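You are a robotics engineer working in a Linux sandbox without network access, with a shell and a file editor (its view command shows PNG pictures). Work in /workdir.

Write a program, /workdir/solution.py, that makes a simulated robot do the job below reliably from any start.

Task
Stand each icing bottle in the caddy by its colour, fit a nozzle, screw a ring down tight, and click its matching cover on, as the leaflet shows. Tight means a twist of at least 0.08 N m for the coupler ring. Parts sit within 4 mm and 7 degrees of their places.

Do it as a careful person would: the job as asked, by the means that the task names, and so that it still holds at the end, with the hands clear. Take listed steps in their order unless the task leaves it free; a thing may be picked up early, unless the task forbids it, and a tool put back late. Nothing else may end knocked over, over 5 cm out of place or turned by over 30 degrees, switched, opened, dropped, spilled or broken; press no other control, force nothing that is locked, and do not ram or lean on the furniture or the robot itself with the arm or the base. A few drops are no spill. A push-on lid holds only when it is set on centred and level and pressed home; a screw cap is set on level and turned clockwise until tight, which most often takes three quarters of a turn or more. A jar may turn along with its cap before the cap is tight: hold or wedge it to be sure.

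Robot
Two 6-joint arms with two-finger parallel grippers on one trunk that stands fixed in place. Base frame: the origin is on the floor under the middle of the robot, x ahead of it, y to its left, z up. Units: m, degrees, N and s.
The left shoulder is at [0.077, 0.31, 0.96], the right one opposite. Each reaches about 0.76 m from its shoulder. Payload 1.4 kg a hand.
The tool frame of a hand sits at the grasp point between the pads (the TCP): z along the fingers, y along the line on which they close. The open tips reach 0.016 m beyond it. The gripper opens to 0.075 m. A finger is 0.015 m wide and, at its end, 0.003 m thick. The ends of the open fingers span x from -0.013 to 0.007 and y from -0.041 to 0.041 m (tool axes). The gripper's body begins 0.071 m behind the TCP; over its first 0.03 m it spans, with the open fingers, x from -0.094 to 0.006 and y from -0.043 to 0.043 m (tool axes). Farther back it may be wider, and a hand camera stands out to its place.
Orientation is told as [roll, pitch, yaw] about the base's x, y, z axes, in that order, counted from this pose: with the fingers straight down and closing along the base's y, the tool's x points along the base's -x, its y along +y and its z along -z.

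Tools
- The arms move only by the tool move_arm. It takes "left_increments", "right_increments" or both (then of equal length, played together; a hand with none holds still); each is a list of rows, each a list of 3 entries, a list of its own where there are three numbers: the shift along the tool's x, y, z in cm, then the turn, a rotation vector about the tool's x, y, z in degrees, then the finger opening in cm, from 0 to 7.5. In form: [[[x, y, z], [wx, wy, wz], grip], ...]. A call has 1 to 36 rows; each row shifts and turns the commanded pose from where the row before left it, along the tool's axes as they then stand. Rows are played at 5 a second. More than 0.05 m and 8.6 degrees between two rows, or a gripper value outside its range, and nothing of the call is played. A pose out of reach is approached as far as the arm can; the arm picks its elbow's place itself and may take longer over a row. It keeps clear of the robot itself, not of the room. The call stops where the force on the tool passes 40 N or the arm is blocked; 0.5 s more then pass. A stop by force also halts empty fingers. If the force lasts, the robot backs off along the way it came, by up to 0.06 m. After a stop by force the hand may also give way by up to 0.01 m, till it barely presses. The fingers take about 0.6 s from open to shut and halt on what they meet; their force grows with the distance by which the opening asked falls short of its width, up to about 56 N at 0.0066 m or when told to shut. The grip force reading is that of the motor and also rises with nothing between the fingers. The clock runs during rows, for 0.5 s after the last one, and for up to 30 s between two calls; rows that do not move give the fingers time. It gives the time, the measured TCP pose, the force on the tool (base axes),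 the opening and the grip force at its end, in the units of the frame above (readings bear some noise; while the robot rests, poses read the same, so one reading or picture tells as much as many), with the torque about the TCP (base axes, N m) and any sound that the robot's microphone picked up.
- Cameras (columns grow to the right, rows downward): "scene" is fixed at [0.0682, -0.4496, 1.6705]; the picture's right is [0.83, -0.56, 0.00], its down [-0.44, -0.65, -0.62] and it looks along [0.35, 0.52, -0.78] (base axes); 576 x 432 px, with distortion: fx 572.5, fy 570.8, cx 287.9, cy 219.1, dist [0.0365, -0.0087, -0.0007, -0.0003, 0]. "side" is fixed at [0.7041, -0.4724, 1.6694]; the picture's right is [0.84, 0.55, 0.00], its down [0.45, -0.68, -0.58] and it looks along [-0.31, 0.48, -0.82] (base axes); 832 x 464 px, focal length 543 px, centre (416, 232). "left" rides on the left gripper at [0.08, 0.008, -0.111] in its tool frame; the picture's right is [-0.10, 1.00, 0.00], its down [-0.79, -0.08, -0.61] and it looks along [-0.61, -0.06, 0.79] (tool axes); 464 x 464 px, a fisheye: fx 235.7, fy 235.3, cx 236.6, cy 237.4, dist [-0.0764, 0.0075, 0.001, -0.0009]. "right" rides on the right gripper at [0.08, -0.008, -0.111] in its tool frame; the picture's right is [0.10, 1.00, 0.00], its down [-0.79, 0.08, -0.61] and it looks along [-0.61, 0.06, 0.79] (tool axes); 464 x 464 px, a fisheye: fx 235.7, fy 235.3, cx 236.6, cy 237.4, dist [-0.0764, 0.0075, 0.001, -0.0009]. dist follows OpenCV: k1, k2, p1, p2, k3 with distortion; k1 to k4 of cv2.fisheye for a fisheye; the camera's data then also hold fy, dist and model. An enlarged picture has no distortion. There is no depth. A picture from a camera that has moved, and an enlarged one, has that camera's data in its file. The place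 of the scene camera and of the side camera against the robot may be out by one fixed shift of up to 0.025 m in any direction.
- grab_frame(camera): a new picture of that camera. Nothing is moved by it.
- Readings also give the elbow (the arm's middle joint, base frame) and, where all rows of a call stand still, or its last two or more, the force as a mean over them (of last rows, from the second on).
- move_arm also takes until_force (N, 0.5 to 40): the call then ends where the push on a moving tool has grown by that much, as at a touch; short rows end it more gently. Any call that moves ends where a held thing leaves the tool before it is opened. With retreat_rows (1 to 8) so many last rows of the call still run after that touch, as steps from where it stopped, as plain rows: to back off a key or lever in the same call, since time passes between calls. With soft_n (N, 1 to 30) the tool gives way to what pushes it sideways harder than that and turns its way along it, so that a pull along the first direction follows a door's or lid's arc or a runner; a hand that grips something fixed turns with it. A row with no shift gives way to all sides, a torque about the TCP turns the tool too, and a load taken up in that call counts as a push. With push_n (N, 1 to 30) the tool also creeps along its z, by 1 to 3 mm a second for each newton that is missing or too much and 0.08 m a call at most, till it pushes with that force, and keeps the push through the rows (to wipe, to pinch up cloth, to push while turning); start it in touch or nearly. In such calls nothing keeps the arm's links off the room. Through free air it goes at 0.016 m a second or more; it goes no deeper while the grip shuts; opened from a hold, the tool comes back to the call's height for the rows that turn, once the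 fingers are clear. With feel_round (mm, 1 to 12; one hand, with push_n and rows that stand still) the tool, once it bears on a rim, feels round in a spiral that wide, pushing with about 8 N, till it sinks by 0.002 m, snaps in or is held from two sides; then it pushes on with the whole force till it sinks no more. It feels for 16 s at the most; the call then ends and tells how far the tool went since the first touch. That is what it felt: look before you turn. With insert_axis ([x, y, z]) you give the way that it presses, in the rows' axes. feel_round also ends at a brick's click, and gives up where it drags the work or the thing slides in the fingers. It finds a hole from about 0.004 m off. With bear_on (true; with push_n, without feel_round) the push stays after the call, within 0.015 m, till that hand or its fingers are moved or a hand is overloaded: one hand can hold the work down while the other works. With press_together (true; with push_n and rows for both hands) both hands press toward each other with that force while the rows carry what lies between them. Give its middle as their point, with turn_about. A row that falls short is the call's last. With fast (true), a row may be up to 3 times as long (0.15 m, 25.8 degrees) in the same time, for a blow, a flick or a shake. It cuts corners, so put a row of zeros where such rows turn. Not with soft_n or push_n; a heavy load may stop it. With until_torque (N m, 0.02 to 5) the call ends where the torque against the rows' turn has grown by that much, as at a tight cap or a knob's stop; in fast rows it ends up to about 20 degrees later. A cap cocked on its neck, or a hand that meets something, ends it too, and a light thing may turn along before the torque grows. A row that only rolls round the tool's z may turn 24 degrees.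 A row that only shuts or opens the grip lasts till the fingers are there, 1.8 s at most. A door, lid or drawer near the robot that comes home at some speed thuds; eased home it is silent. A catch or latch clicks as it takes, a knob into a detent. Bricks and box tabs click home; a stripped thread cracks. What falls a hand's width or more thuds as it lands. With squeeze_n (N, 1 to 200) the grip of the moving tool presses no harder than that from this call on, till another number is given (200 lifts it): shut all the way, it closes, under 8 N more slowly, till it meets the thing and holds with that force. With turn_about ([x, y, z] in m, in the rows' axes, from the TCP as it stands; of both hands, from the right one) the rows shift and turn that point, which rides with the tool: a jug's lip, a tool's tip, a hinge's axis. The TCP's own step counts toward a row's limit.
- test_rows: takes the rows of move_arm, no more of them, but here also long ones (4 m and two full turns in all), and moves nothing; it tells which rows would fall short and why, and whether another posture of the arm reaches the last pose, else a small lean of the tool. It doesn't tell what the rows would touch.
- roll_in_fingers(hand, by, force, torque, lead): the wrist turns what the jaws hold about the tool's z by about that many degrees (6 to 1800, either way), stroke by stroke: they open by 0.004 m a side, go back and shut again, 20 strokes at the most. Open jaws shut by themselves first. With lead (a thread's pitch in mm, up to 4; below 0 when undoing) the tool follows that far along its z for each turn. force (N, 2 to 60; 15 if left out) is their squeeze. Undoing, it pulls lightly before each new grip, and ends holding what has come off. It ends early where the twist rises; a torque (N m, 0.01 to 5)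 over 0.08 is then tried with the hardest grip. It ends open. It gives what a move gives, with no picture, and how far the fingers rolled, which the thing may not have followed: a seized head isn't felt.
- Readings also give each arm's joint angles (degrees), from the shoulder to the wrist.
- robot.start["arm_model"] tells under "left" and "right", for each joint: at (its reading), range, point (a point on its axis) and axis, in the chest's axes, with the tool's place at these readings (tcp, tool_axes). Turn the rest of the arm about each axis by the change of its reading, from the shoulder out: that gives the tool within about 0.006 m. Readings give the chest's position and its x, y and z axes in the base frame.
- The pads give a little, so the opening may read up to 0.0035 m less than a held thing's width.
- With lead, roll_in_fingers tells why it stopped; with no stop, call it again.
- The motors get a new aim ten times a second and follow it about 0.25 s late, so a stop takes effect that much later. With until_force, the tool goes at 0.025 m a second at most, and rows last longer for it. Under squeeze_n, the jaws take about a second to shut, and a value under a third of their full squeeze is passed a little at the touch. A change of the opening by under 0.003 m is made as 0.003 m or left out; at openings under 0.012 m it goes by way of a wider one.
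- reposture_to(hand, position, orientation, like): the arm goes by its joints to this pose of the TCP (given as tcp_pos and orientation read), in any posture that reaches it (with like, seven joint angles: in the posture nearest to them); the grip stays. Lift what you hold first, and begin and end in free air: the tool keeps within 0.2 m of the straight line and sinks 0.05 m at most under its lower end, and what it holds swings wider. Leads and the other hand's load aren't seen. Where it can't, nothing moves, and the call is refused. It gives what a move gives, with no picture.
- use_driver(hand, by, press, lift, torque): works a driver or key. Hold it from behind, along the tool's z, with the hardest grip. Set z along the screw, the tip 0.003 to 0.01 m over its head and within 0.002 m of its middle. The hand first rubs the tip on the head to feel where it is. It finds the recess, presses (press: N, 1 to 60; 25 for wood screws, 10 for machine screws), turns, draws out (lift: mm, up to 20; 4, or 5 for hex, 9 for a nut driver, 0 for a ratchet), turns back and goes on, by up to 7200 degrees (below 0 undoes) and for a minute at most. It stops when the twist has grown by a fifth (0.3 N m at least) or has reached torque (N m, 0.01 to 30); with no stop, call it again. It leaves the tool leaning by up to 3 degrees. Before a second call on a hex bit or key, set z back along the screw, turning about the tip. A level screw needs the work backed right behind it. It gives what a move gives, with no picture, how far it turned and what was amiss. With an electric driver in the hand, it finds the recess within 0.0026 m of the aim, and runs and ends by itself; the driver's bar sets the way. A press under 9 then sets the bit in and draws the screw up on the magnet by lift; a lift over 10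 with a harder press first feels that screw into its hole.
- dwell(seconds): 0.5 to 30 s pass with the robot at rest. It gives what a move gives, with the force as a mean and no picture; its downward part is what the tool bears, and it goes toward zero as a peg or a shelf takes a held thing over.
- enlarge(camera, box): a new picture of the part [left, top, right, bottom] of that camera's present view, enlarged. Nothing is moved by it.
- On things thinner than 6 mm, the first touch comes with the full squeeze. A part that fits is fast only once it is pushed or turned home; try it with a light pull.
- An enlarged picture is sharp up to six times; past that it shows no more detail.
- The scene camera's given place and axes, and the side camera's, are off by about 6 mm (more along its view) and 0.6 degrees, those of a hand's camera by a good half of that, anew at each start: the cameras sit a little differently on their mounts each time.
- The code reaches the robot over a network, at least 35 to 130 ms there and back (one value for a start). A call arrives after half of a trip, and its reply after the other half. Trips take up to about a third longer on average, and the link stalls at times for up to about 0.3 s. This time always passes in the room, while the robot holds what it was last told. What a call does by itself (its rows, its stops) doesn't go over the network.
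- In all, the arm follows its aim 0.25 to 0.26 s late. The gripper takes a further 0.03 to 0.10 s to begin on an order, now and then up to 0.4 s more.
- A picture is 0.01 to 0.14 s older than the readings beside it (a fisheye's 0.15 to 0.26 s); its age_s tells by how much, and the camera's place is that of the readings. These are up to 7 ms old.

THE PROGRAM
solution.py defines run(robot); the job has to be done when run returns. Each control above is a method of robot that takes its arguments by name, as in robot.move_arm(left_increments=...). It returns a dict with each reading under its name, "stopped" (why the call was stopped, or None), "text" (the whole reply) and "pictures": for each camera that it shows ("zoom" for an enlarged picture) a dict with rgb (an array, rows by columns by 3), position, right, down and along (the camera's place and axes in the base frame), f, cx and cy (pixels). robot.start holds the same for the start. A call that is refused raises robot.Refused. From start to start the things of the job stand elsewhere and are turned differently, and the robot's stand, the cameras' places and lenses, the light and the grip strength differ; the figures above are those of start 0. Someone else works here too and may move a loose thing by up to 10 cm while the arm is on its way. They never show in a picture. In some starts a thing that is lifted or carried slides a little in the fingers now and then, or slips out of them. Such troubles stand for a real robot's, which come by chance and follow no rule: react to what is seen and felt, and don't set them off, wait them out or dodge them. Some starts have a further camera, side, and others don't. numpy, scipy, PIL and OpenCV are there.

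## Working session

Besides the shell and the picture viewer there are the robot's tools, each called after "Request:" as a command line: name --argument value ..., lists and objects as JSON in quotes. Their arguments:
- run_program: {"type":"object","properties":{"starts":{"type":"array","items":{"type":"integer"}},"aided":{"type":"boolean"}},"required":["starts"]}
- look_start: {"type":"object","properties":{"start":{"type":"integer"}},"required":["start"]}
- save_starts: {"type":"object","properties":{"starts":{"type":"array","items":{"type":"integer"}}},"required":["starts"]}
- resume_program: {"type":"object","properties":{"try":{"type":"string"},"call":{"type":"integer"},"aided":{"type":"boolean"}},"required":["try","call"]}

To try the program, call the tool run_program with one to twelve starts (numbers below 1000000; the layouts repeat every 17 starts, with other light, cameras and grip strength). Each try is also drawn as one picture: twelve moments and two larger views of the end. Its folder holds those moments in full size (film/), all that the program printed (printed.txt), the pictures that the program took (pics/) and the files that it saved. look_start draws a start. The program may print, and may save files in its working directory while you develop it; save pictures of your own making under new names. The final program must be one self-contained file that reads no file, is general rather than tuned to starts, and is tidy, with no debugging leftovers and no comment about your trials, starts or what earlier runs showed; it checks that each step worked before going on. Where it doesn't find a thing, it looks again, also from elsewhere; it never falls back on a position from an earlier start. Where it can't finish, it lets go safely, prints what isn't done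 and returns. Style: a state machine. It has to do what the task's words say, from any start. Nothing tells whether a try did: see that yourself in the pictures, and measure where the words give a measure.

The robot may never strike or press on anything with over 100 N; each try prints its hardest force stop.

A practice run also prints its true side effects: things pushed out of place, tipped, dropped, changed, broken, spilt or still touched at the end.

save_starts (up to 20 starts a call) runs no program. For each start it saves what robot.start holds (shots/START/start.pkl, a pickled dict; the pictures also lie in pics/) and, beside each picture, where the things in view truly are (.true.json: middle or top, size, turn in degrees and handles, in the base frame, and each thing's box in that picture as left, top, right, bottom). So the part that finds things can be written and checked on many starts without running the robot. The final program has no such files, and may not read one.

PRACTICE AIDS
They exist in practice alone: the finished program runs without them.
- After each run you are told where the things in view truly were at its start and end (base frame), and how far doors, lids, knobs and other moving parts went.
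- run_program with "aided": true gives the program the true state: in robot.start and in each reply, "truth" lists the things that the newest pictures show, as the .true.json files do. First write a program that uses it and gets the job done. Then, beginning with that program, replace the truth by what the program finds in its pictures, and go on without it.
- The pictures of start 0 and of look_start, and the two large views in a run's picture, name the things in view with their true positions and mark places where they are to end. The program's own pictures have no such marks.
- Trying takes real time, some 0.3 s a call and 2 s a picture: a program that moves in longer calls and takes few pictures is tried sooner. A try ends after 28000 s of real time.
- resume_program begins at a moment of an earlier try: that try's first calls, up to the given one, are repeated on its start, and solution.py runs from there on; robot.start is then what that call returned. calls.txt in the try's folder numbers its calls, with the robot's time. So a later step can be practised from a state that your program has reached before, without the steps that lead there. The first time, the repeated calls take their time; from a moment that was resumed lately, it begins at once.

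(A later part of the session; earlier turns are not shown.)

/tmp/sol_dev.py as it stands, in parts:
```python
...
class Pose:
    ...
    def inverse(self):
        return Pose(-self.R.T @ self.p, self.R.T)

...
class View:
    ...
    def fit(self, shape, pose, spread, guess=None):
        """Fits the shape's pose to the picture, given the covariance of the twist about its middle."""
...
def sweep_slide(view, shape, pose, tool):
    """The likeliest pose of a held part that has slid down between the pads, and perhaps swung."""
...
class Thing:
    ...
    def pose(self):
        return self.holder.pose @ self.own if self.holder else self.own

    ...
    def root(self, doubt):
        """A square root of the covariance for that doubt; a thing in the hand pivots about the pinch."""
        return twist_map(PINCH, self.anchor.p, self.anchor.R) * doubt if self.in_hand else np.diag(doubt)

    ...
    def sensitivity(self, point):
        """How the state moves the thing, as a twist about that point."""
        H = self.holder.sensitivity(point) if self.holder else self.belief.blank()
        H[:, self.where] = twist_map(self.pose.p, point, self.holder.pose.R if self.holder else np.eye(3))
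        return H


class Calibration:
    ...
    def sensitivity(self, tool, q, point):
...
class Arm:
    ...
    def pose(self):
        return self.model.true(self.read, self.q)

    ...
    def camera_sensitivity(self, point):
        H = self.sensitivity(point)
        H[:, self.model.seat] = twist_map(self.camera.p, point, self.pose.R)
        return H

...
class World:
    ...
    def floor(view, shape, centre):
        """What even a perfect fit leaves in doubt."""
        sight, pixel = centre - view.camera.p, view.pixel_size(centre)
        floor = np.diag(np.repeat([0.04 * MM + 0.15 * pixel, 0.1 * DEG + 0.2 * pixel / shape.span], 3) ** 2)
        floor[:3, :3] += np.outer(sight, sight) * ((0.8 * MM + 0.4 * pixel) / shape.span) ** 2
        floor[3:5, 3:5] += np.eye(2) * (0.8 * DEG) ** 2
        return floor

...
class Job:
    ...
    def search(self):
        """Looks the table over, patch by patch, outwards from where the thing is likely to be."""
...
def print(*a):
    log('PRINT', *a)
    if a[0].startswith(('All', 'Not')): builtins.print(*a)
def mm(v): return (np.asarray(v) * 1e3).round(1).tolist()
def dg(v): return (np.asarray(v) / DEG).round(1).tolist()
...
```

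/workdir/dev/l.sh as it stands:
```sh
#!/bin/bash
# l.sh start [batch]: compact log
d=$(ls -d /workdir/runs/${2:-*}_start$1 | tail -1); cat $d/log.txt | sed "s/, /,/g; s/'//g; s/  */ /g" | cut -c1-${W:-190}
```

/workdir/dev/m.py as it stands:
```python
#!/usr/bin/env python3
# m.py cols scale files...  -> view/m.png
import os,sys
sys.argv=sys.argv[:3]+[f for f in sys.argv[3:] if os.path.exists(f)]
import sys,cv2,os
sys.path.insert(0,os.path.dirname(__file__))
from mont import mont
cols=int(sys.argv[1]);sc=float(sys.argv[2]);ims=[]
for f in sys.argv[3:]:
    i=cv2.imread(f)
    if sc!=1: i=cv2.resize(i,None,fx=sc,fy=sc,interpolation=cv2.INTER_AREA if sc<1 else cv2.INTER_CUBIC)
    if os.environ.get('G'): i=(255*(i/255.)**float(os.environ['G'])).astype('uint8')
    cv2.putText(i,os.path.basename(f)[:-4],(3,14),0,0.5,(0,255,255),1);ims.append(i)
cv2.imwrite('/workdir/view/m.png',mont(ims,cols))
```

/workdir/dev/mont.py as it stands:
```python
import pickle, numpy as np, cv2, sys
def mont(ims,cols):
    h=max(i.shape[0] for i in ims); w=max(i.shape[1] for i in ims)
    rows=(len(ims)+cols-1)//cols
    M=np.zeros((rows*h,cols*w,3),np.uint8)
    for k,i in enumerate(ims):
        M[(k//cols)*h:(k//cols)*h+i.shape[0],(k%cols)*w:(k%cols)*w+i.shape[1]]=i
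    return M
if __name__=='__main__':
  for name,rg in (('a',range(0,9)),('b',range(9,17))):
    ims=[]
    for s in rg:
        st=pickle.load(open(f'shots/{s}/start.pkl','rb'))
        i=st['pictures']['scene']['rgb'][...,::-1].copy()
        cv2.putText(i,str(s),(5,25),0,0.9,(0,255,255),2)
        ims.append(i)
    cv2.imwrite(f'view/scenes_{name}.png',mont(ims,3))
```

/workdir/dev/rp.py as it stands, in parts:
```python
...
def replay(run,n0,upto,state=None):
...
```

```bash
cd /workdir; cat dev/up.py; ls runs | tr '\n' ' '; echo; python3 dev/up.py 021 022 023 024 025 026 027 2>&1 | cut -c1-170 | head -90
```

```text
import re,sys,glob,numpy as np
least={'bottle':.6,'nozzle':.42,'ring':.6,'cover':.55}
for b in sys.argv[1:]:
  for f in sorted(glob.glob(f'runs/{b}_*/log.txt')):
    arm=None;prev=None;bias=np.zeros(3)
    for l in open(f):
        m=re.match(r"== (fetch|lower).*\('(l|r)\w+', 'tilt",l)
        if m: arm=m[2]
        if l.startswith('== fetch'): prev=None
        m=re.match(r'\s+see(.)#(\d+) (?:\w+ )?(\w+)(\*?) q([\d./]+) sh([\d.]+) .* own (\[[^]]*\]) lean ([\d.]+) ?(?:ERR(\[[^]]*\]))?',l)
        if not m: continue
        err=np.array(eval(m[9])) if m[9] else None
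        if not m[4]:
            if err is not None and m[3]!='caddy': bias=.7*bias+.3*err
            continue
        q=[float(x) for x in m[5].split('/')];cur=q[0];acc=0
        for i,x in enumerate(q[1:],1):
            if x>max(least[m[3]]+.05,cur+.12): cur=x;acc=i
        own=np.array(eval(m[7]))
        if acc: print(f[5:17],m[2],m[3],'own' if m[1]==arm else 'SPOT','acc',acc,m[5],'sh',m[6],'dOwn',None if prev is None else (own-prev).round(1),'lean',m[8],'err',None if err is None else (err-bias).round().astype(int))
        prev=own
002_start0 003_start1 004_start1 005_start1 006_start1 007_start1 008_start1 009_start1 010_start1 011_start1 012_start1 013_start1 014_start1 015_start1 016_start0 016_start13 016_start2 016_start5 016_start6 016_start9 017_start0 017_start1 017_start13 017_start6 018_start13 018_start6 019_start6 020_start0 020_start1 020_start13 020_start6 021_start104 021_start105 021_start106 021_start107 022_start108 022_start109 022_start110 022_start111 022_start112 022_start113 022_start114 022_start116 023_start108 024_start108 024_start109 024_start112 024_start116 025_start108 025_start112 025_start115 025_start117 026_start117 026_start118 026_start119 026_start120 026_start121 026_start122 026_start123 026_start124 027_start120 027_start123 027_start125 027_start126 027_start127 027_start128 027_start129 027_start130 027_start131 027_start132 027_start133 027_start137 
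021_start104 256 nozzle SPOT acc 1 0.19/0.54 sh 1.00 dOwn [ 2.5 -0.1  1. ] lean 5.4 err [ 0 -1 -2]
021_start104 298 nozzle own acc 1 0.36/0.62 sh 0.73 dOwn [-0.5  0.  -0.9] lean 2.4 err [ 0 -3  2]
021_start104 331 nozzle own acc 1 0.43/0.60 sh 0.63 dOwn [-0.4 -0.2 -1.2] lean 3.8 err [-3 -1  0]
021_start104 851 nozzle SPOT acc 1 0.25/0.71 sh 0.98 dOwn [0.3 0.  0.4] lean 2.6 err [-1 -1  0]
021_start104 922 ring SPOT acc 1 0.56/0.95 sh 0.70 dOwn [0.3 0.  2.6] lean 0.6 err [2 2 0]
021_start104 1074 ring SPOT acc 1 0.57/0.94 sh 0.60 dOwn [0.9 0.  1.1] lean 1.8 err [ 0 -1  0]
021_start104 1421 cover SPOT acc 1 0.29/1.00 sh 1.00 dOwn [1.1 0.1 1.3] lean 1.3 err [ 0 -1 -1]
021_start104 1428 cover SPOT acc 1 0.71/1.00 sh 0.56 dOwn [ 0.7 -0.1  0.4] lean 1.5 err [1 0 0]
021_start104 1432 cover own acc 1 0.61/0.81 sh 0.47 dOwn [-1.3  0.  -1.3] lean 0.8 err [-1  0  1]
021_start104 1467 cover SPOT acc 1 0.37/0.65 sh 0.86 dOwn [0.2 0.  1.3] lean 0.4 err None
021_start104 1516 cover SPOT acc 1 0.49/0.88 sh 0.84 dOwn [-0.1  0.   1.4] lean 3.3 err [ 2 -1 -1]
021_start104 1551 cover own acc 1 0.42/0.62 sh 0.44 dOwn [-0.2  0.   1.1] lean 3.5 err [ 1 -1 -1]
021_start105 197 nozzle own acc 1 0.45/0.59 sh 0.74 dOwn [0.3 0.  0.7] lean 2.4 err [4 0 0]
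021_start105 201 nozzle SPOT acc 1 0.21/0.49 sh 1.00 dOwn [0.9 0.  1.6] lean 3.0 err [0 1 0]
021_start105 206 nozzle SPOT acc 1 0.26/0.48 sh 1.00 dOwn [ 0.9 -0.1  1.5] lean 1.1 err [ 1  0 -1]
021_start105 253 nozzle SPOT acc 1 0.21/0.72 sh 1.00 dOwn [1.9 0.  2.1] lean 1.9 err [0 0 0]
021_start105 257 nozzle own acc 1 0.44/0.74 sh 0.69 dOwn [-1.9  0.1 -2.6] lean 3.0 err [-1  0  3]
021_start105 258 nozzle SPOT acc 1 0.23/0.51 sh 1.00 dOwn [ 0.8 -0.1  1.3] lean 0.3 err [ 0 -1  0]
021_start105 298 nozzle SPOT acc 1 0.28/0.53 sh 1.00 dOwn [0.4 0.  2. ] lean 2.1 err [ 0  0 -1]
021_start105 340 nozzle SPOT acc 1 0.22/0.62 sh 1.00 dOwn [0.  0.1 2.1] lean 1.0 err [ 1  0 -1]
021_start105 537 ring SPOT acc 1 0.34/0.74 sh 0.78 dOwn [1.2 0.  1. ] lean 0.9 err [0 0 1]
021_start105 1038 cover SPOT acc 1 0.56/0.94 sh 0.76 dOwn [0.9 0.  0.8] lean 0.3 err [ 0  0 -1]
021_start105 1121 cover SPOT acc 1 0.53/0.85 sh 0.65 dOwn [0.5 0.  0.3] lean 1.3 err None
021_start105 1133 cover SPOT acc 1 0.80/1.00 sh 0.45 dOwn [0.9 0.  0.1] lean 3.8 err None
021_start106 120 bottle own acc 1 0.71/0.86 sh 0.69 dOwn [1.8 0.4 0.6] lean 1.6 err [-1  2 -1]
021_start106 169 bottle SPOT acc 1 0.43/0.94 sh 0.81 dOwn [2.5 0.4 0.3] lean 0.8 err [ 0 -1  0]
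021_start106 209 nozzle own acc 1 0.14/0.70 sh 0.77 dOwn [2.4 0.1 3.8] lean 0.2 err [ 3 -1  2]
021_start106 252 nozzle SPOT acc 1 0.27/0.49 sh 1.00 dOwn [ 1.1 -0.3  0.3] lean 2.3 err [0 0 0]
021_start106 274 nozzle SPOT acc 1 0.18/0.60 sh 1.00 dOwn [0.5 0.1 0. ] lean 3.2 err [2 0 0]
021_start106 309 nozzle own acc 1 0.24/0.70 sh 0.63 dOwn [0.6 0.  1.9] lean 0.4 err [ 1 -1  2]
021_start106 310 nozzle SPOT acc 1 0.30/0.59 sh 1.00 dOwn [ 0.6 -0.1  1.7] lean 1.7 err [ 1 -1  0]
021_start106 390 ring SPOT acc 1 0.24/0.82 sh 0.38 dOwn [-3.9 -0.  -0.3] lean 0.7 err [0 0 1]
021_start106 394 ring own acc 1 0.19/0.88 sh 0.75 dOwn [2.2 0.3 2.7] lean 2.1 err [ 0 -1 -3]
021_start106 1013 cover own acc 1 0.60/0.78 sh 0.49 dOwn [ 0.7  0.1 -0.4] lean 2.7 err [ 4 -1  1]
021_start106 1059 cover own acc 1 0.56/0.79 sh 0.56 dOwn [-0.1  0.  -0.3] lean 0.4 err [ 3 -2  2]
021_start106 1063 cover SPOT acc 1 0.39/1.00 sh 1.00 dOwn [1.1 0.1 0.8] lean 0.4 err [ 0  1 -1]
021_start106 1068 cover SPOT acc 1 0.36/0.76 sh 1.00 dOwn [0.  0.1 0.7] lean 1.8 err [0 1 0]
021_start106 1105 cover own acc 1 0.58/0.88 sh 0.47 dOwn [-0.7 -0.1  0.9] lean 3.5 err [2 0 0]
021_start106 1114 cover SPOT acc 1 0.69/1.00 sh 0.37 dOwn [-0.4  0.  -0.7] lean 3.8 err [ 0 -1  0]
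021_start106 1149 cover own acc 1 0.58/0.88 sh 0.44 dOwn [-0.5 -0.1  0.7] lean 3.6 err None
021_start107 204 nozzle SPOT acc 1 0.22/0.58 sh 1.00 dOwn [-1.5  0.   2.3] lean 6.4 err [-1  0 -1]
021_start107 256 nozzle SPOT acc 1 0.62/0.83 sh 0.35 dOwn [-0.4  0.   0.6] lean 1.2 err [ 0 -2  1]
021_start107 300 nozzle own acc 1 0.44/0.58 sh 0.69 dOwn [0.9 0.  1. ] lean 1.4 err [ 5 -1 -1]
021_start107 350 nozzle SPOT acc 1 0.48/0.61 sh 0.51 dOwn [0.6 0.1 0.4] lean 1.2 err [ 0 -1 -1]
021_start107 544 ring SPOT acc 1 0.34/0.89 sh 0.83 dOwn [1.5 0.2 0.2] lean 1.5 err [0 0 0]
021_start107 711 ring SPOT acc 1 0.75/0.97 sh 0.49 dOwn [0.9 0.  0. ] lean 0.5 err [-1  0  0]
021_start107 1143 cover SPOT acc 1 0.47/1.00 sh 0.74 dOwn [0.6 0.  0.4] lean 1.1 err None
021_start107 1146 cover own acc 1 0.71/1.00 sh 0.39 dOwn [-0.9 -0.1  0.1] lean 3.9 err None
022_start108 39 bottle own acc 1 0.66/0.79 sh 0.69 dOwn [ 1.5  0.2 -0.2] lean 2.5 err [ 1  0 -2]
022_start108 201 bottle own acc 1 0.68/0.85 sh 0.70 dOwn [3.1 0.  0.5] lean 4.9 err [ 2  0 -1]
022_start108 240 nozzle SPOT acc 1 0.32/0.62 sh 0.37 dOwn [ 0.5 -0.1  1.4] lean 5.0 err [0 0 0]
022_start108 245 nozzle own acc 1 0.54/0.79 sh 0.84 dOwn [-0.5 -0.1 -1. ] lean 2.4 err [-1  0  0]
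022_start108 322 nozzle SPOT acc 1 0.41/0.61 sh 0.48 dOwn [-2.6  0.1 -1.8] lean 2.4 err [1 0 3]
022_start108 359 nozzle own acc 1 0.30/0.49 sh 0.74 dOwn [0.4 0.1 0.7] lean 1.2 err [ 0  0 -1]
022_start108 412 nozzle SPOT acc 1 0.36/0.53 sh 0.50 dOwn [ 0.9 -0.1  1.8] lean 0.7 err [ 1  1 -1]
022_start108 641 ring SPOT acc 1 0.41/0.77 sh 0.43 dOwn [ 1.5 -0.   0.8] lean 2.0 err [1 0 0]
022_start108 1163 cover SPOT acc 1 0.80/1.00 sh 0.38 dOwn [0.9 0.  0.4] lean 2.1 err [ 0  0 -1]
022_start108 1169 cover own acc 1 0.67/0.89 sh 0.55 dOwn [-1.1  0.4 -1.3] lean 1.5 err [1 0 2]
022_start108 1170 cover SPOT acc 1 0.67/0.91 sh 0.46 dOwn [ 1.6 -0.1  1.3] lean 1.1 err [1 0 0]
022_start108 1175 cover SPOT acc 1 0.60/0.87 sh 0.44 dOwn [ 1.  -0.1  0.7] lean 1.2 err [1 1 0]
022_start108 1218 cover SPOT acc 1 0.79/0.96 sh 0.44 dOwn [0.5 0.  0.8] lean 0.6 err [ 0 -1 -1]
022_start108 1255 cover SPOT acc 1 0.59/0.96 sh 0.42 dOwn [ 0.6 -0.1  1. ] lean 2.5 err None
022_start108 1310 cover own acc 1 0.68/0.92 sh 0.45 dOwn [-0.6 -0.   0.6] lean 3.3 err [1 1 0]
022_start108 1346 cover own acc 1 0.60/0.89 sh 0.42 dOwn [-0.4  0.1 -0.2] lean 1.4 err [ 1 -2  1]
022_start108 1350 cover SPOT acc 1 0.75/0.92 sh 0.40 dOwn [1.4 0.1 0.5] lean 0.4 err [0 1 0]
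022_start108 1355 cover SPOT acc 1 0.77/0.91 sh 0.39 dOwn [0.5 0.  0.4] lean 0.5 err [1 1 0]
022_start108 1384 cover SPOT acc 1 0.59/0.92 sh 0.48 dOwn [ 0.1 -0.1  2.8] lean 1.5 err [1 0 0]
022_start108 1389 cover SPOT acc 1 0.74/0.96 sh 0.44 dOwn [0.8 0.  0.8] lean 0.7 err [1 0 0]
022_start108 1436 cover SPOT acc 1 0.76/0.95 sh 0.37 dOwn [0.8 0.1 0.7] lean 1.0 err [ 1 -1  0]
022_start108 1444 cover SPOT acc 1 0.77/0.95 sh 0.39 dOwn [0.8 0.  0.9] lean 0.7 err [ 0 -1  6]
022_start108 1452 cover SPOT acc 1 0.75/0.89 sh 0.35 dOwn [0.9 0.1 0.6] lean 0.2 err [-1 -1  7]
022_start108 1460 cover SPOT acc 1 0.74/0.95 sh 0.38 dOwn [0.5 0.  1.9] lean 1.8 err [-1 -1  7]
022_start109 238 nozzle own acc 1 0.40/0.57 sh 0.74 dOwn [0.4 0.1 0.8] lean 1.0 err [-5 -2 -5]
022_start109 326 nozzle own acc 1 0.40/0.53 sh 0.69 dOwn [0.8 0.  0.7] lean 2.7 err [-2  2  0]
022_start109 433 ring SPOT acc 1 0.43/0.69 sh 0.42 dOwn [1.1 0.1 0.4] lean 1.2 err [-1  0 -1]
022_start109 1156 cover own acc 1 0.59/0.73 sh 0.47 dOwn [0.6 0.3 0.4] lean 1.5 err [1 1 2]
022_start109 1208 cover SPOT acc 1 0.67/0.86 sh 0.42 dOwn [0.4 0.  1.3] lean 0.6 err [ 1  0 -1]
022_start109 1213 cover SPOT acc 1 0.57/0.80 sh 0.42 dOwn [ 0.5 -0.1 -0.1] lean 2.1 err [0 1 2]
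022_start109 1246 cover SPOT acc 1 0.56/0.93 sh 0.40 dOwn [-0.2  0.   1.7] lean 1.4 err [0 0 1]
022_start109 1254 cover SPOT acc 1 0.53/0.86 sh 0.44 dOwn [0.6 0.  1.6] lean 1.6 err [0 0 1]
022_start109 1262 cover SPOT acc 1 0.73/0.93 sh 0.43 dOwn [0.3 0.  1.2] lean 1.5 err [-1 -1  6]
022_start109 1267 cover SPOT acc 1 0.56/0.73 sh 0.46 dOwn [ 0.7 -0.1  0.4] lean 0.9 err [1 0 1]
022_start109 1504 cover own acc 1 0.69/0.90 sh 0.50 dOwn [-0.6 -0.1  0.6] lean 4.2 err [-1  0  0]
022_start109 1508 cover SPOT acc 1 0.71/0.93 sh 0.43 dOwn [ 1.   0.  -0.4] lean 6.4 err [0 1 1]
022_start109 1559 cover own acc 1 0.69/0.83 sh 0.51 dOwn [-0.5 -0.1  0.6] lean 2.2 err None
022_start109 1563 cover SPOT acc 1 0.64/0.78 sh 0.61 dOwn [ 3.1 -0.2  1.4] lean 4.7 err None
022_start110 1026 cover own acc 1 0.69/0.96 sh 0.47 dOwn [-0.9  0.1  1. ] lean 5.6 err [-1 -1 -1]
022_start110 1030 cover SPOT acc 1 0.61/0.87 sh 0.45 dOwn [1.  0.  0.7] lean 5.1 err [0 0 2]
022_start110 1035 cover SPOT acc 1 0.24/1.00 sh 0.40 dOwn [-0.8  0.1 -1. ] lean 1.1 err [0 1 0]
022_start110 1072 cover own acc 1 0.67/0.89 sh 0.48 dOwn [-0.4 -0.1  0.7] lean 2.9 err [ 1 -1  0]
```

```bash
cd /workdir; cat dev/debug.py dev/stop.py dev/x3.py; cat dev/s.sh dev/w.sh; cat dev/rp.py
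```

```text
# ---- development hooks
import builtins, pickle, time, os
np.set_printoptions(precision=4, suppress=True, linewidth=200)
_LOG = open(os.environ.get('LOGTO', 'log.txt'), 'a')
_N = [0]; _REC = []; _TRUTH = [None]; _T0 = time.time()
def log(*a): builtins.print(*a, file=_LOG, flush=True)
def print(*a):
    log('PRINT', *a)
    if a[0].startswith(('All', 'Not')): builtins.print(*a)
def mm(v): return (np.asarray(v) * 1e3).round(1).tolist()
def dg(v): return (np.asarray(v) / DEG).round(1).tolist()
_call = Link.call
def _logged(self, control, **k):
    r = _call(self, control, **k); _N[0] += 1
    if control in ('grab_frame', 'enlarge'):
        _TRUTH[0] = r.get('truth'); return r
    for a in self.arms:
        if a.side + '_increments' in k or k.get('hand') == a.side:
            extra = [l for l in r['text'].split('\n') if not l.startswith(('left_', 'right_', 'clock', 'chest', 'left joints', 'right joints'))]
            a._line = (f"#{_N[0]} t{r['clock']} {a.side[0]} n{len(k.get(a.side + '_increments', []))}", {x: y for x, y in k.items() if 'increments' not in x} or '', mm(a.pose.apply(PINCH)), 'F', r[a.side + '_force'], 'T', r[a.side + '_wrist_torque'], 'o', round(a.opening * 1e3, 1), r[a.side + '_gripper_force'], r['stopped'] or '', extra or '')
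    return r
Link.call = _logged
_play = Arm.play
def _played(self, path, *a, **k):
    self._line = (); out = _play(self, path, *a, **k)
    log(*self._line, 'lag', mm(self.read.p - self.command.p))
    _REC.append((_N[0], self.side, self.q.copy(), self.command.p, self.command.R, self.read.p, self.read.R, self.value('force'), self.value('wrist_torque')))
    return out
Arm.play = _played
_update = Belief.update
def _updated(self, H, fit, floor): _update(self, H, fit, floor)
_fit = View.fit; _FITS = []
def _fitted(self, *a, **k):
    f = _fit(self, *a, **k); _FITS.append((self, f)); return f
View.fit = _fitted
_photo = Arm.photograph
def _photographed(self, *a):
    pic = _photo(self, *a); _flush(); pic.n = _N[0]; pic.draw = (255 * (pic.rgb[..., ::-1] / 255.) ** .7).astype(np.uint8).copy(); _PIC.append(pic); return pic
Arm.photograph = _photographed
_PIC = []
def _flush():
    while _PIC:
        pic = _PIC.pop(); os.makedirs('dbg', exist_ok=True); cv2.imwrite(f'dbg/{pic.n:04d}.jpg', pic.draw[::-1, ::-1], [1, 90])
_see = World.see
def _seen(self, arm, picture, thing, **k):
    del _FITS[:]; out = _see(self, arm, picture, thing, **k)
    fits = [(v, f) for v, f in _FITS if f]
    if fits and hasattr(picture, 'draw'):
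        v, f = fits[0]; best = max(fits, key=lambda x: x[1].quality)[1]
        if out != HIDDEN or thing.in_hand:
            p = thing.pose; e = ''
            if _TRUTH[0] and out == SEEN:
                c = [t for t in _TRUTH[0] if t['name'].endswith(thing.shape.name) or thing.shape is COVER and 'cover' in t['name']]
                c = [np.r_[t['centre'][:2], t['foot_top_z'][0]] - np.r_[thing.middle[:2], p.p[2]] for t in c]
                c = min(c, key=np.linalg.norm, default=None)
                if c is not None and np.linalg.norm(c) < .03: e = f'ERR{(-c * 1e3).round().astype(int).tolist()}'
            log(f"   see{arm.side[0]}#{picture.n} {thing}{'*' if thing.in_hand else ''} q" + '/'.join(f'{x.quality:.2f}' for _, x in fits), f"sh{f.share:.2f} n{f.count} d", mm(f.twist[:3]), dg(np.linalg.norm(f.twist[3:])), 'own', mm(thing.own.p), 'lean', dg(angle_between(p.axis, UP)), e, '' if out == SEEN else out.upper())
        for u in v.outline(thing.shape, (f if out == SEEN and len(fits) == 1 else best).pose, 5)[1]:
            x, y = np.round(u).astype(int); picture.draw[y, x] = {SEEN: (0, 255, 0), HIDDEN: (255, 255, 0), MISSING: (0, 0, 255)}[out]
    return out
World.see = _seen
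def _wrap(name):
    inner = getattr(Job, name)
    def state(self):
        if os.environ.get('CK', '1') == '1' and name in ('choose', 'lower', 'screw', 'search', 'recover'): save(self, name)
        g = self.grasp
        log(f'== {name} real{time.time() - _T0:.0f}', self.step and (self.step[0].name, COLOUR_NAMES[self.step[1]]), self.part or '',
            (g.arm.side, 'tilt', dg(np.arctan2(-g.hold.axis[0], -g.hold.axis[2])), 'yaw', dg(g.yaw), round(float(g.score), 2)) if g and name in ('fetch', 'lower') else '', self.spot and ('SPOT', mm(self.spot.foot.p)) or '')
        if STOP(self, name): _flush(); pickle.dump(_REC, open('rec.pkl', 'wb')); return None
        try: return inner(self)
        except Trouble: raise
        except Exception:
            import traceback; log('CRASH', traceback.format_exc()); builtins.print('CRASH'); return None
        finally:
            _flush()
            if name == 'finish': pickle.dump(_REC, open('rec.pkl', 'wb'))
    state.__name__ = name; setattr(Job, name, state)
for _n in ('survey', 'search', 'choose', 'fetch', 'carry', 'lower', 'set_down', 'release', 'inspect', 'press', 'press_on_top', 'screw', 'recover', 'finish', 'review', 'set_upright', 'unscrew'):
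    if hasattr(Job, _n): _wrap(_n)
def STOP(job, name): return False
class _P(pickle.Pickler):
    def persistent_id(s, o):
        if isinstance(o, type) and globals().get(o.__name__) is o: return 'g:' + o.__name__
        if isinstance(o, (Lathe, Block)): return 'g:' + o.name.upper()
        if o is s.robot: return 'robot'
def save(job, name):
    os.makedirs('ck', exist_ok=True); link = job.world.link; state = link.state
    link.state = {k: v for k, v in state.items() if k != 'pictures'}
    for a in job.world.arms: a.lens.soft = a.lens.rgb = a.lens.classes = None
    with open(f'ck/{_N[0]:04d}_{name}.ck', 'wb') as f:
        p = _P(f); p.robot = link.robot; p.dump((job, _N[0]))
    link.state = state
def load(robot, path):
    class U(pickle.Unpickler):
        def persistent_load(s, i): return robot if i == 'robot' else globals()[i[2:]]
    job, _N[0] = U(open(path, 'rb')).load(); return job
def resume(robot, path):
    job = load(robot, path); job.survey = getattr(job, path.split('/')[-1][5:-3]); job.run()
def STOP(job, name): return job.troubles > 13 or name == 'search' and job.searches[job.sought()[0]] >= 1 and job.sought()[0].last_place is not None
_see_all = World.see_all
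_REL = {}
def _seen_all(self, arm, picture):
    T = _TRUTH[0] or []; out = []
    for b in T:
        if b['name'].endswith('bottle'):
            for r in T:
                if r['name'].endswith('ring') and np.hypot(*(np.array(r['centre'][:2]) - b['centre'][:2])) < .008 and r['centre'][2] < .842:
                    rel = int(wrap((r['yaw'] - b['yaw']) * DEG) / DEG); c = b['name'][:2]
                    if _REL.get(c) is None or abs(wrap((rel - _REL[c]) * DEG)) > 1.5 * DEG: out.append(f"{c} {rel} z{r['centre'][2]}"); _REL[c] = rel
    if out: log('REL', picture.n, *out)
    return _see_all(self, arm, picture)
World.see_all = _seen_all
#!/bin/bash
# s.sh batch : troubles with the call numbers
for d in /workdir/runs/$1_start*; do echo "## $(basename $d) $(grep -E '^#' $d/log.txt | tail -1 | cut -d' ' -f1,2) $(grep '^==' $d/log.txt | tail -1 | cut -d' ' -f3) searches $(grep -c '== search' $d/log.txt) miss $(grep -c MISSING $d/log.txt)"; awk '/^#/{n=$1} /^==/{s=$0} /PRINT|CRASH/{sub(/PRINT/,"");print "  ",n,$0}' $d/log.txt | cut -c1-${W:-150}; done
#!/bin/bash
# w.sh start batch from to [grep -v pattern]: log lines between call numbers
W=${W:-150} /workdir/dev/l.sh $1 $2 | awk -v a=$3 -v b=$4 '{if(match($0,/#[0-9]+/)) n=substr($0,RSTART+1,RLENGTH-1)+0; if(n>=a&&n<=b) print}' | sed -E 's/ t[0-9.]+ / /; s/ T \[[^]]*\]//; s/ n[0-9]+ d / d/' | grep -vE "${5:-zzzz}"
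# offline vision replay: for n,job,arm,pic in replay(run, ck_number, upto)
import sys,os,glob,json,pickle,re,subprocess,importlib.util,numpy as np,cv2
os.environ['LOGTO']=os.environ.get('LOGTO','/tmp/rp.log');os.environ['CK']='0'
src=''.join(open(f).read() for f in sorted(glob.glob('/workdir/src/*.py'))+['/workdir/dev/debug.py'])
open('/tmp/sol_dev.py','w').write(src);sys.path.insert(0,'/tmp');import sol_dev as S
_M={}
def pic_data(run,n):
    if run not in _M:
        a=sorted(int(x[:4]) for x in os.listdir(run+'/dbg'));b=sorted((x for x in os.listdir(run+'/pics') if x.endswith('.json') and 'true' not in x and not x.startswith('000')),key=lambda x:int(x.split('_')[0]))
        _M[run]=dict(zip(a,b))
    if n not in _M[run]: return None
    f=[run+'/pics/'+_M[run][n]]
    d=json.load(open(f[0]));d['rgb']=cv2.imread(f[0][:-4]+'png')[...,::-1].copy();return d
_C={}
def replay(run,n0,upto,state=None):
    run=glob.glob(f'/workdir/runs/{run}')[0]
    if run not in _C:
        op={int(m[1]):float(m[2])/1e3 for m in re.finditer(r'^#(\d+) .* o ([\d.]+) ',open(run+'/log.txt').read(),re.M)}
        _C[run]=({r[0]:r for r in pickle.load(open(run+'/rec.pkl','rb'))},op)
    rec,op=_C[run]
    job=S.load(object(),glob.glob(f'{run}/ck/{n0:04d}_{state or "*"}.ck')[0]);w=job.world
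    for n in range(n0+1,upto+1):
        if n in rec:
            r=rec[n];a=getattr(w,r[1]);a.model.moved(r[2]-a.q);a.q=r[2];a.read=S.Pose(r[5],r[6]);w.link.state[r[1]+'_opening']=op.get(n,a.opening)
            continue
        d=pic_data(run,n)
        if d is None: continue
        p=S.Picture(d);a=min(w.arms,key=lambda a:np.linalg.norm(a.camera.p-p.given.p));a.read=p.given@a.model.mount.inverse()
        p.n=n;p.draw=(255*(p.rgb[...,::-1]/255.)**.7).astype(np.uint8).copy()
        yield n,job,a,p
def cks(run,state):
    return [int(os.path.basename(f)[:4]) for f in sorted(glob.glob(f'/workdir/runs/{run}/ck/*_{state}.ck'))]
```

```bash
cd /workdir; python3 dev/up.py 021 022 024 025 026 027 2>&1 | python3 -c "
import sys,re,numpy as np
for l in sys.stdin:
    m=re.search(r'dOwn \[([^]]*)\]',l)
    if m:
        v=np.array([float(x) for x in m[1].split()])
        if np.linalg.norm(v)>3.0 and ' own ' in l: print(l.strip()[:130])
"
```

```text
021_start105 257 nozzle own acc 1 0.44/0.74 sh 0.69 dOwn [-1.9  0.1 -2.6] lean 3.0 err [-1  0  3]
021_start106 209 nozzle own acc 1 0.14/0.70 sh 0.77 dOwn [2.4 0.1 3.8] lean 0.2 err [ 3 -1  2]
021_start106 394 ring own acc 1 0.19/0.88 sh 0.75 dOwn [2.2 0.3 2.7] lean 2.1 err [ 0 -1 -3]
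022_start108 201 bottle own acc 1 0.68/0.85 sh 0.70 dOwn [3.1 0.  0.5] lean 4.9 err [ 2  0 -1]
024_start108 261 bottle own acc 2 0.65/0.74/0.80 sh 0.71 dOwn [-0.7  0.2  6.8] lean 5.3 err [ 6  4 -5]
024_start109 1346 cover own acc 2 0.57/0.67/0.81 sh 0.39 dOwn [ 2.7 -0.1 -5.1] lean 1.4 err [-9  5  5]
025_start112 229 bottle own acc 1 0.59/0.96/0.66 sh 0.72 dOwn [-2.6  1.  -5.1] lean 1.2 err [3 2 0]
025_start112 251 bottle own acc 1 0.66/0.82/0.86 sh 0.75 dOwn [-0.8  1.1 -3.9] lean 2.7 err [-1  2 -1]
026_start118 1176 cover own acc 2 0.59/0.65/0.72 sh 0.44 dOwn [ 3.5 -0.2 -5.4] lean 4.0 err None
026_start121 268 nozzle own acc 2 0.39/0.47/0.57 sh 0.69 dOwn [ 4.7  0.1 -3.7] lean 11.7 err [-1  1  3]
026_start121 1263 cover own acc 2 0.58/0.60/0.73 sh 0.41 dOwn [ 1.8  0.3 -4.8] lean 1.2 err [-4 -2  3]
026_start124 1137 cover own acc 2 0.70/0.79/0.85 sh 0.42 dOwn [ 1.   0.  -5.3] lean 4.2 err [-4  2  4]
027_start125 320 nozzle own acc 1 0.22/0.56/0.57 sh 0.75 dOwn [3.  0.3 1.3] lean 1.5 err [-1 -1 -1]
027_start129 378 nozzle own acc 1 0.38/0.57/0.57 sh 0.70 dOwn [1.9 0.1 3.2] lean 4.0 err [-1  1  0]
027_start133 211 bottle own acc 1 0.28/0.84/0.84 sh 0.82 dOwn [ 1.7 -0.1  5. ] lean 5.5 err [-4  2  2]
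027_start133 361 nozzle own acc 1 0.13/0.48/0.51 sh 0.70 dOwn [2.2 0.  2.8] lean 3.0 err [ 4 -3  0]
```

```bash
cd /workdir; grep -l "not between the fingers" runs/02[1-7]*/log.txt; grep -c "thud" runs/02[1-7]*/log.txt | grep -v ":0"; dev/w.sh 131 027 185 212 | cut -c1-170 | head -70
```

```text
runs/024_start108/log.txt
runs/024_start112/log.txt
runs/021_start104/log.txt:1
runs/022_start109/log.txt:1
 seel#185 blue bottle q0.87/0.87 sh1.00 d[-0.1,0.5,-0.1] 0.1 own [539.3,360.8,740.7] lean 0.2 ERR[-8,8,1] 
#186 l n1 [539.4,360.4,794.0] F [3.3,0.5,1.0] o 53.1 0.1 lag [0.9,-0.4,0.8]
#187 l n1 [539.1,361.0,790.5] F [-2.1,-0.2,1.3] o 53.1 0.1 lag [0.0,0.3,-0.3]
#188 l n2 {squeeze_n: 15} [539.1,361.6,790.7] F [-4.6,-1.3,0.3] o 37.1 10.9 lag [0.0,0.7,0.1]
#189 l n4 [539.1,361.5,808.1] F [2.5,0.2,-3.7] o 37.1 10.9 lag [0.1,-0.0,-4.6]
 seel#191 blue bottle* q0.40/0.20/0.21 sh0.87 d[0.8,2.0,-0.9] 2.3 own [12.8,0.0,60.0] lean 0.1 MISSING
== carry real315 (bottle,blue) blue bottle 
#192 l n19 [462.0,-15.0,914.8] F [-4.9,4.2,-3.4] o 37.1 11.1 lag [-2.7,-1.1,2.9]
 seel#194 blue bottle* q0.50/0.45/0.67 sh0.86 d[4.3,-1.3,-4.2] 2.3 own [12.8,0.0,60.0] lean 0.2 HIDDEN
 seel#194 caddy q0.86/0.88 sh0.56 d[-0.4,-0.6,0.4] 0.5 own [433.1,80.6,739.7] lean 0.5 ERR[-3,8,0] 
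 seel#194 yellow bottle q0.65/0.70 sh0.56 d[0.2,0.6,-1.4] 0.6 own [-34.0,1.0,8.6] lean 0.5 ERR[-3,7,0] 
 seel#194 green bottle q0.71/0.73 sh0.75 d[0.3,0.5,-0.3] 0.2 own [32.2,0.6,8.0] lean 0.6 ERR[-3,7,0] 
#195 r n5 [251.3,-375.0,940.4] F [-1.6,-0.1,-0.2] o 32.1 0.1 lag [1.3,-1.6,0.4]
== lower real326 (bottle,blue) blue bottle (left,tilt,15.9,yaw,-37.8,2.0) 
#196 l n8 [462.5,-11.6,829.4] F [5.0,-4.8,-0.5] o 37.1 11.3 lag [-2.0,1.9,-1.9]
 seel#198 blue bottle* q0.41/0.32/0.49 sh0.77 d[0.6,0.6,0.2] 3.6 own [12.8,0.0,60.0] lean 0.9 MISSING
 seel#198 caddy q0.90 sh0.36 d[-0.1,0.4,1.3] 0.7 own [433.0,80.7,739.7] lean 0.6 ERR[-3,8,0] 
 seel#198 green bottle q0.91 sh0.70 d[-0.3,0.3,1.3] 0.3 own [32.2,0.8,8.1] lean 0.6 ERR[-3,7,0] 
 seel#198 nozzle q0.92 sh0.22 d[-0.1,-0.3,2.5] 0.5 own [375.0,-123.4,744.8] lean 0.0 ERR[-1,8,1] 
 seel#198 nozzle q0.63/0.81 sh0.69 d[1.8,-3.5,-2.4] 0.9 own [477.5,-129.1,744.4] lean 0.3 ERR[-1,7,0] 
 seel#198 nozzle q0.63/0.65 sh1.00 d[0.6,-1.2,-0.7] 0.6 own [425.6,-125.6,744.7] lean 0.2 ERR[-1,7,1] 
 seel#198 ring q0.95 sh0.92 d[0.3,-1.0,-0.8] 0.2 own [423.5,-175.7,743.9] lean 0.0 ERR[-1,7,0] 
 seel#198 ring q0.93 sh1.00 d[0.6,-1.5,-0.9] 0.2 own [474.4,-178.0,743.9] lean 0.0 ERR[-1,8,0] 
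 seel#198 pink cover q0.84/0.75 sh0.61 d[-0.3,0.3,0.2] 0.2 own [421.1,-225.8,744.1] lean 0.0 ERR[-1,7,0] 
 seel#198 green cover q0.88 sh1.00 d[0.9,-2.5,-1.4] 0.3 own [471.9,-227.8,744.0] lean 0.0 ERR[-1,8,0] 
 seer#199 caddy q0.80/0.79 sh0.47 d[-0.9,-1.9,0.6] 0.8 own [432.8,80.9,739.7] lean 0.5 ERR[-3,8,0] 
 seer#199 yellow bottle q0.73 sh0.24 d[0.1,0.3,-0.0] 0.5 own [-34.0,1.0,8.7] lean 0.5 ERR[-3,8,1] 
 seer#199 green bottle q0.64/0.65 sh0.65 d[3.0,4.7,-1.9] 1.6 own [32.2,0.7,8.4] lean 0.6 ERR[-3,8,0] 
 seer#199 blue bottle* q0.83/0.81 sh0.75 d[3.8,3.7,-1.5] 0.2 own [12.1,-0.0,59.6] lean 1.2 ERR[-5,6,3] 
 seer#199 nozzle q0.55/0.56 sh0.60 d[2.9,3.1,-3.7] 0.7 own [374.8,-123.5,744.6] lean 0.0 ERR[-1,7,1] 
 seer#199 nozzle q0.73/0.73 sh0.96 d[3.0,2.9,-3.1] 0.7 own [425.4,-125.8,744.7] lean 0.2 ERR[-2,7,1] 
PRINT lower: the blue bottle is not seen where it should be
== recover real337 (bottle,blue) blue bottle 
#200 l n1 [460.7,-11.1,825.2] F [8.1,-5.4,-1.0] o 37.1 10.9 lag [-1.2,0.8,-2.8]
== carry real339 (bottle,blue) blue bottle 
#201 r n4 [250.7,-459.8,960.0] F [-2.4,3.6,-2.9] o 14.0 0.1 lag [0.7,0.3,-0.1]
#202 l n5 [464.0,-10.7,910.0] F [-0.3,0.2,-2.9] o 37.1 10.8 lag [0.2,2.0,-2.3]
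 seel#204 blue bottle* q0.42/0.42/0.58 sh0.86 d[2.7,-0.7,-4.4] 2.5 own [12.2,-0.0,59.6] lean 0.4 MISSING
 seel#204 caddy q0.88/0.89 sh0.55 d[0.2,-0.5,0.3] 0.2 own [432.6,80.9,739.7] lean 0.6 ERR[-3,8,0] 
 seel#204 yellow bottle q0.69/0.69 sh0.63 d[0.5,0.5,-2.6] 0.3 own [-34.0,1.0,8.7] lean 0.6 ERR[-3,8,0] 
 seel#204 green bottle q0.75/0.67 sh0.80 d[-0.1,0.2,0.6] 0.3 own [32.2,0.7,8.4] lean 0.6 ERR[-3,8,0] 
#205 r n5 [249.8,-371.7,939.4] F [-1.2,2.3,-3.3] o 14.0 0.0 lag [-0.2,1.5,-0.7]
== lower real349 (bottle,blue) blue bottle (left,tilt,16.0,yaw,-37.8,2.0) 
#206 l n8 [463.9,-12.4,832.0] F [-5.4,3.8,-0.6] o 37.1 11.0 lag [-0.1,0.5,1.1]
 seel#208 blue bottle* q0.46/0.45/0.54 sh0.77 d[0.4,0.3,-1.7] 4.1 own [12.2,-0.0,59.6] lean 0.2 HIDDEN
 seel#208 caddy q0.93 sh0.36 d[-1.2,-0.8,0.1] 0.6 own [432.6,80.9,739.7] lean 0.6 ERR[-3,8,0] 
 seel#208 green bottle q0.90 sh0.71 d[-0.4,-0.0,0.9] 0.7 own [32.2,0.7,8.4] lean 0.6 ERR[-3,8,0] 
 seel#208 nozzle q0.85 sh0.28 d[-0.1,1.0,1.0] 0.1 own [374.6,-123.6,744.7] lean 0.0 ERR[-1,7,1] 
 seel#208 nozzle q0.67/0.64 sh1.00 d[0.2,-0.9,-0.8] 0.3 own [476.8,-128.7,744.4] lean 0.3 ERR[-1,7,0] 
 seel#208 nozzle q0.67/0.68 sh1.00 d[0.5,-1.1,-1.0] 0.4 own [425.5,-125.8,744.7] lean 0.2 ERR[-2,7,1] 
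 seel#208 ring q0.95 sh0.92 d[0.2,-1.1,-0.9] 0.3 own [423.3,-175.9,743.9] lean 0.0 ERR[-2,7,0] 
 seel#208 ring q0.93 sh1.00 d[0.5,-1.4,-0.9] 0.1 own [474.3,-178.2,743.9] lean 0.1 ERR[-1,8,0] 
 seel#208 pink cover q0.88/0.87 sh0.98 d[-0.2,1.5,0.6] 0.1 own [420.8,-225.9,744.0] lean 0.0 ERR[-1,7,0] 
 seel#208 green cover q0.74/0.74 sh1.00 d[0.3,-1.1,-0.6] 0.2 own [471.7,-228.0,743.9] lean 0.0 ERR[-1,8,0] 
 seer#209 caddy q0.78/0.79 sh0.47 d[0.1,-1.2,0.1] 0.5 own [432.6,80.9,739.7] lean 0.6 ERR[-3,8,0] 
 seer#209 yellow bottle q0.78 sh0.23 d[-1.2,-2.2,1.2] 0.4 own [-34.0,1.0,8.7] lean 0.6 ERR[-4,8,1] 
 seer#209 green bottle q0.62/0.68 sh0.65 d[2.9,4.4,-2.2] 0.9 own [32.2,0.7,8.5] lean 0.6 ERR[-3,8,0] 
 seer#209 blue bottle* q0.89 sh0.76 d[5.7,6.7,-3.9] 0.6 own [12.5,-0.3,59.5] lean 0.7 ERR[-4,6,2] 
 seer#209 nozzle q0.52/0.49 sh0.57 d[4.0,4.8,-4.9] 0.6 own [374.6,-123.6,744.8] lean 0.1 ERR[-1,7,1] 
 seer#209 nozzle q0.74/0.75 sh0.94 d[2.2,2.1,-2.3] 0.7 own [425.4,-125.8,744.7] lean 0.2 ERR[-2,7,1] 
#210 l n1 [464.0,-12.4,827.3] F [-5.9,6.1,-1.1] o 37.1 10.7 lag [0.5,0.5,-0.5]
#211 l n1 [463.7,-13.4,824.9] F [4.6,-2.7,-1.0] o 37.1 11.4 lag [0.2,-0.5,0.1]
#212 l n1 [463.8,-13.9,823.4] F [-4.2,3.3,-0.2] o 37.1 11.1 lag [0.2,-0.9,1.6]
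```

```bash
cd /workdir; python3 dev/m.py 4 1.0 runs/027_start131/dbg/0191.jpg runs/027_start131/dbg/0194.jpg runs/027_start131/dbg/0198.jpg runs/027_start131/dbg/0199.jpg; grep -n "thud" runs/021_start104/log.txt runs/022_start109/log.txt | cut -c1-250
```

```text
runs/021_start104/log.txt:827:#344 t366.5 r n2  [541.4, 143.6, 850.0] F [1.4, 3.2, 0.5] T [0.01, 0.04, 0.02] o 31.5 0.0  ["right hand out of reach, approached as far as the arm can: row 1 (row 1: the arm can't take that pose from this posture; short 
runs/022_start109/log.txt:3007:#1323 t1783.6 l n2  [468.1, 89.1, 878.2] F [-3.0, 1.4, 0.2] T [-0.01, 0.0, 0.0] o 35.0 0.1  ['heard: thud', 'stops so far: 1, the hardest at 40 N'] lag [-0.2, -0.3, 0.2]
```

View /workdir/view/m.png

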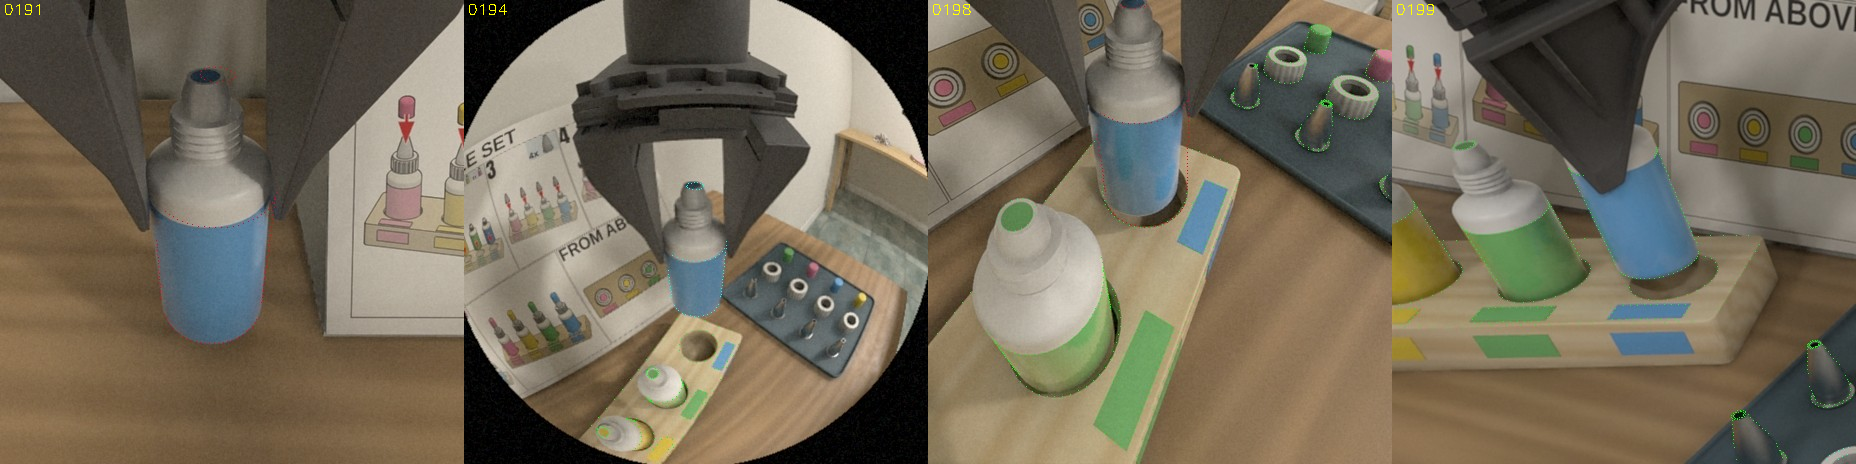

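```bash
cd /workdir/dev; ls ../runs/027_start131/ck | sed -n 1,40p | tr '\n' ' '; cat > /tmp/t1.py <<'E'
import sys;sys.path.insert(0,'/workdir/dev')
from rp import *
MM,DEG=S.MM,S.DEG
for n,job,a,p in replay('027_start131',195,209,'lower'):
    if a.side!='left': continue
    w=job.world;t=job.part
    view=w.view(a,p,t);c=t.middle
    H=t.sensitivity(c)-a.camera_sensitivity(c);spread=H@w.belief.P@H.T+w.floor(view,t.shape,c)
    print(n,'sd',np.sqrt(np.diag(spread))*[1e3,1e3,1e3,57,57,57])
    for name,d in dict(none=[0]*6,slide=[.8,.2,3,2,8,0],y=[.8,1,3,2,8,0],y2=[2,1,3,2,8,0],all=[3,2,4,4,8,0],z=[1,.5,4,1,3,0]).items():
        d=np.array(d)*[MM,MM,MM,DEG,DEG,DEG]
        sl=H[:,t.where]@t.root(d)
        for g in (None,t.pose,S.sweep_slide(view,t.shape,t.pose,a.pose)):
            f=view.fit(t.shape,t.pose,spread+sl@sl.T,g)
            own=a.pose.inverse()@f.pose
            print('  ',name,round(f.quality,2),S.mm(own.p),S.dg(own.axis),end='|')
        print()
    print('was',S.mm(t.own.p),S.dg(t.own.axis))
    if n>200:break
E
python3 /tmp/t1.py
```

```text
0011_choose.ck 0011_search.ck 0015_choose.ck 0041_lower.ck 0067_choose.ck 0093_lower.ck 0118_choose.ck 0144_lower.ck 0169_choose.ck 0195_lower.ck 0199_recover.ck 0205_lower.ck 0235_choose.ck 0244_recover.ck 0246_choose.ck 0246_search.ck 0251_choose.ck 0283_lower.ck 0303_choose.ck 0331_lower.ck 0350_choose.ck 0379_lower.ck 0403_choose.ck 0433_lower.ck 0453_choose.ck 0480_lower.ck 0516_choose.ck 0516_screw.ck 0631_choose.ck 0658_lower.ck 0697_choose.ck 0697_screw.ck 0808_choose.ck 0838_lower.ck 0865_recover.ck 0871_lower.ck 0904_choose.ck 0904_screw.ck 1022_choose.ck 1049_lower.ck 198 sd [1.6087 1.5171 2.0661 1.2877 1.369  0.3328]
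   none 0.42 [12.2, 3.8, 60.2] [-15.3, -3.6, -55.1]|   none 0.22 [13.1, 0.4, 59.1] [-15.6, 0.1, -55.1]|   none 0.41 [18.7, 0.6, 56.0] [-19.0, 0.4, -54.0]|
   slide 0.32 [9.9, 5.7, 63.0] [-12.6, -5.7, -55.6]|   slide 0.26 [13.2, 0.3, 59.2] [-15.8, 0.5, -55.1]|   slide 0.45 [18.0, 0.0, 61.7] [-21.4, 1.3, -53.1]|
   y 0.8 [12.1, 3.4, 61.8] [-16.5, -0.1, -54.9]|   y 0.44 [12.6, -0.4, 62.2] [-17.1, 2.5, -54.6]|   y 0.55 [18.0, -0.1, 62.1] [-22.0, 2.1, -52.9]|
   y2 0.81 [12.1, 3.4, 61.9] [-16.5, -0.1, -54.9]|   y2 0.27 [12.9, 0.3, 59.7] [-15.3, 0.7, -55.2]|   y2 0.55 [18.0, -0.1, 62.2] [-22.0, 2.1, -52.9]|
   all 0.8 [12.1, 3.4, 61.8] [-16.5, -0.1, -54.9]|   all 0.43 [12.5, -0.3, 62.0] [-16.9, 2.5, -54.7]|   all 0.53 [18.0, -0.1, 62.2] [-22.0, 2.1, -52.9]|
   z 0.81 [12.1, 3.4, 61.9] [-16.5, -0.2, -54.9]|   z 0.26 [13.2, 0.4, 58.7] [-15.1, 0.0, -55.3]|   z 0.46 [18.0, 0.0, 61.6] [-21.6, 1.5, -53.1]|
was [12.8, 0.0, 60.0] [-15.8, 0.0, -55.1]
204 sd [1.7482 1.6657 2.1999 1.2967 1.3762 0.363 ]
   none 0.38 [11.3, 3.1, 64.3] [-16.8, -2.6, -54.7]|   none 0.25 [12.1, -0.1, 60.7] [-15.3, 0.8, -55.2]|   none 0.37 [11.6, 3.1, 62.5] [-15.4, -2.6, -55.1]|
   slide 0.38 [11.1, 3.2, 64.9] [-15.9, -3.3, -55.0]|   slide 0.31 [12.1, -1.1, 61.1] [-15.6, 2.0, -55.1]|   slide 0.38 [11.2, 3.2, 64.6] [-16.1, -2.6, -54.9]|
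   y 0.72 [11.6, 2.8, 63.1] [-16.5, 0.1, -54.9]|   y 0.33 [12.1, -0.1, 61.1] [-15.5, 1.5, -55.1]|   y 0.67 [11.7, 3.0, 62.7] [-16.3, -0.1, -54.9]|
   y2 0.71 [11.6, 2.8, 63.1] [-16.5, 0.1, -54.9]|   y2 0.66 [11.7, 2.9, 63.1] [-16.5, -0.1, -54.9]|   y2 0.71 [11.7, 2.9, 63.0] [-16.4, 0.1, -54.9]|
   all 0.72 [11.6, 2.8, 63.1] [-16.5, 0.2, -54.9]|   all 0.72 [11.7, 2.8, 63.1] [-16.5, 0.1, -54.9]|   all 0.71 [11.7, 2.9, 63.0] [-16.4, 0.1, -54.9]|
   z 0.69 [11.6, 2.9, 63.0] [-16.4, -0.2, -54.9]|   z 0.3 [12.1, -0.1, 61.1] [-15.5, 1.4, -55.1]|   z 0.7 [11.7, 3.0, 62.9] [-16.4, -0.2, -54.9]|
was [12.8, 0.0, 60.0] [-15.8, 0.0, -55.1]
```

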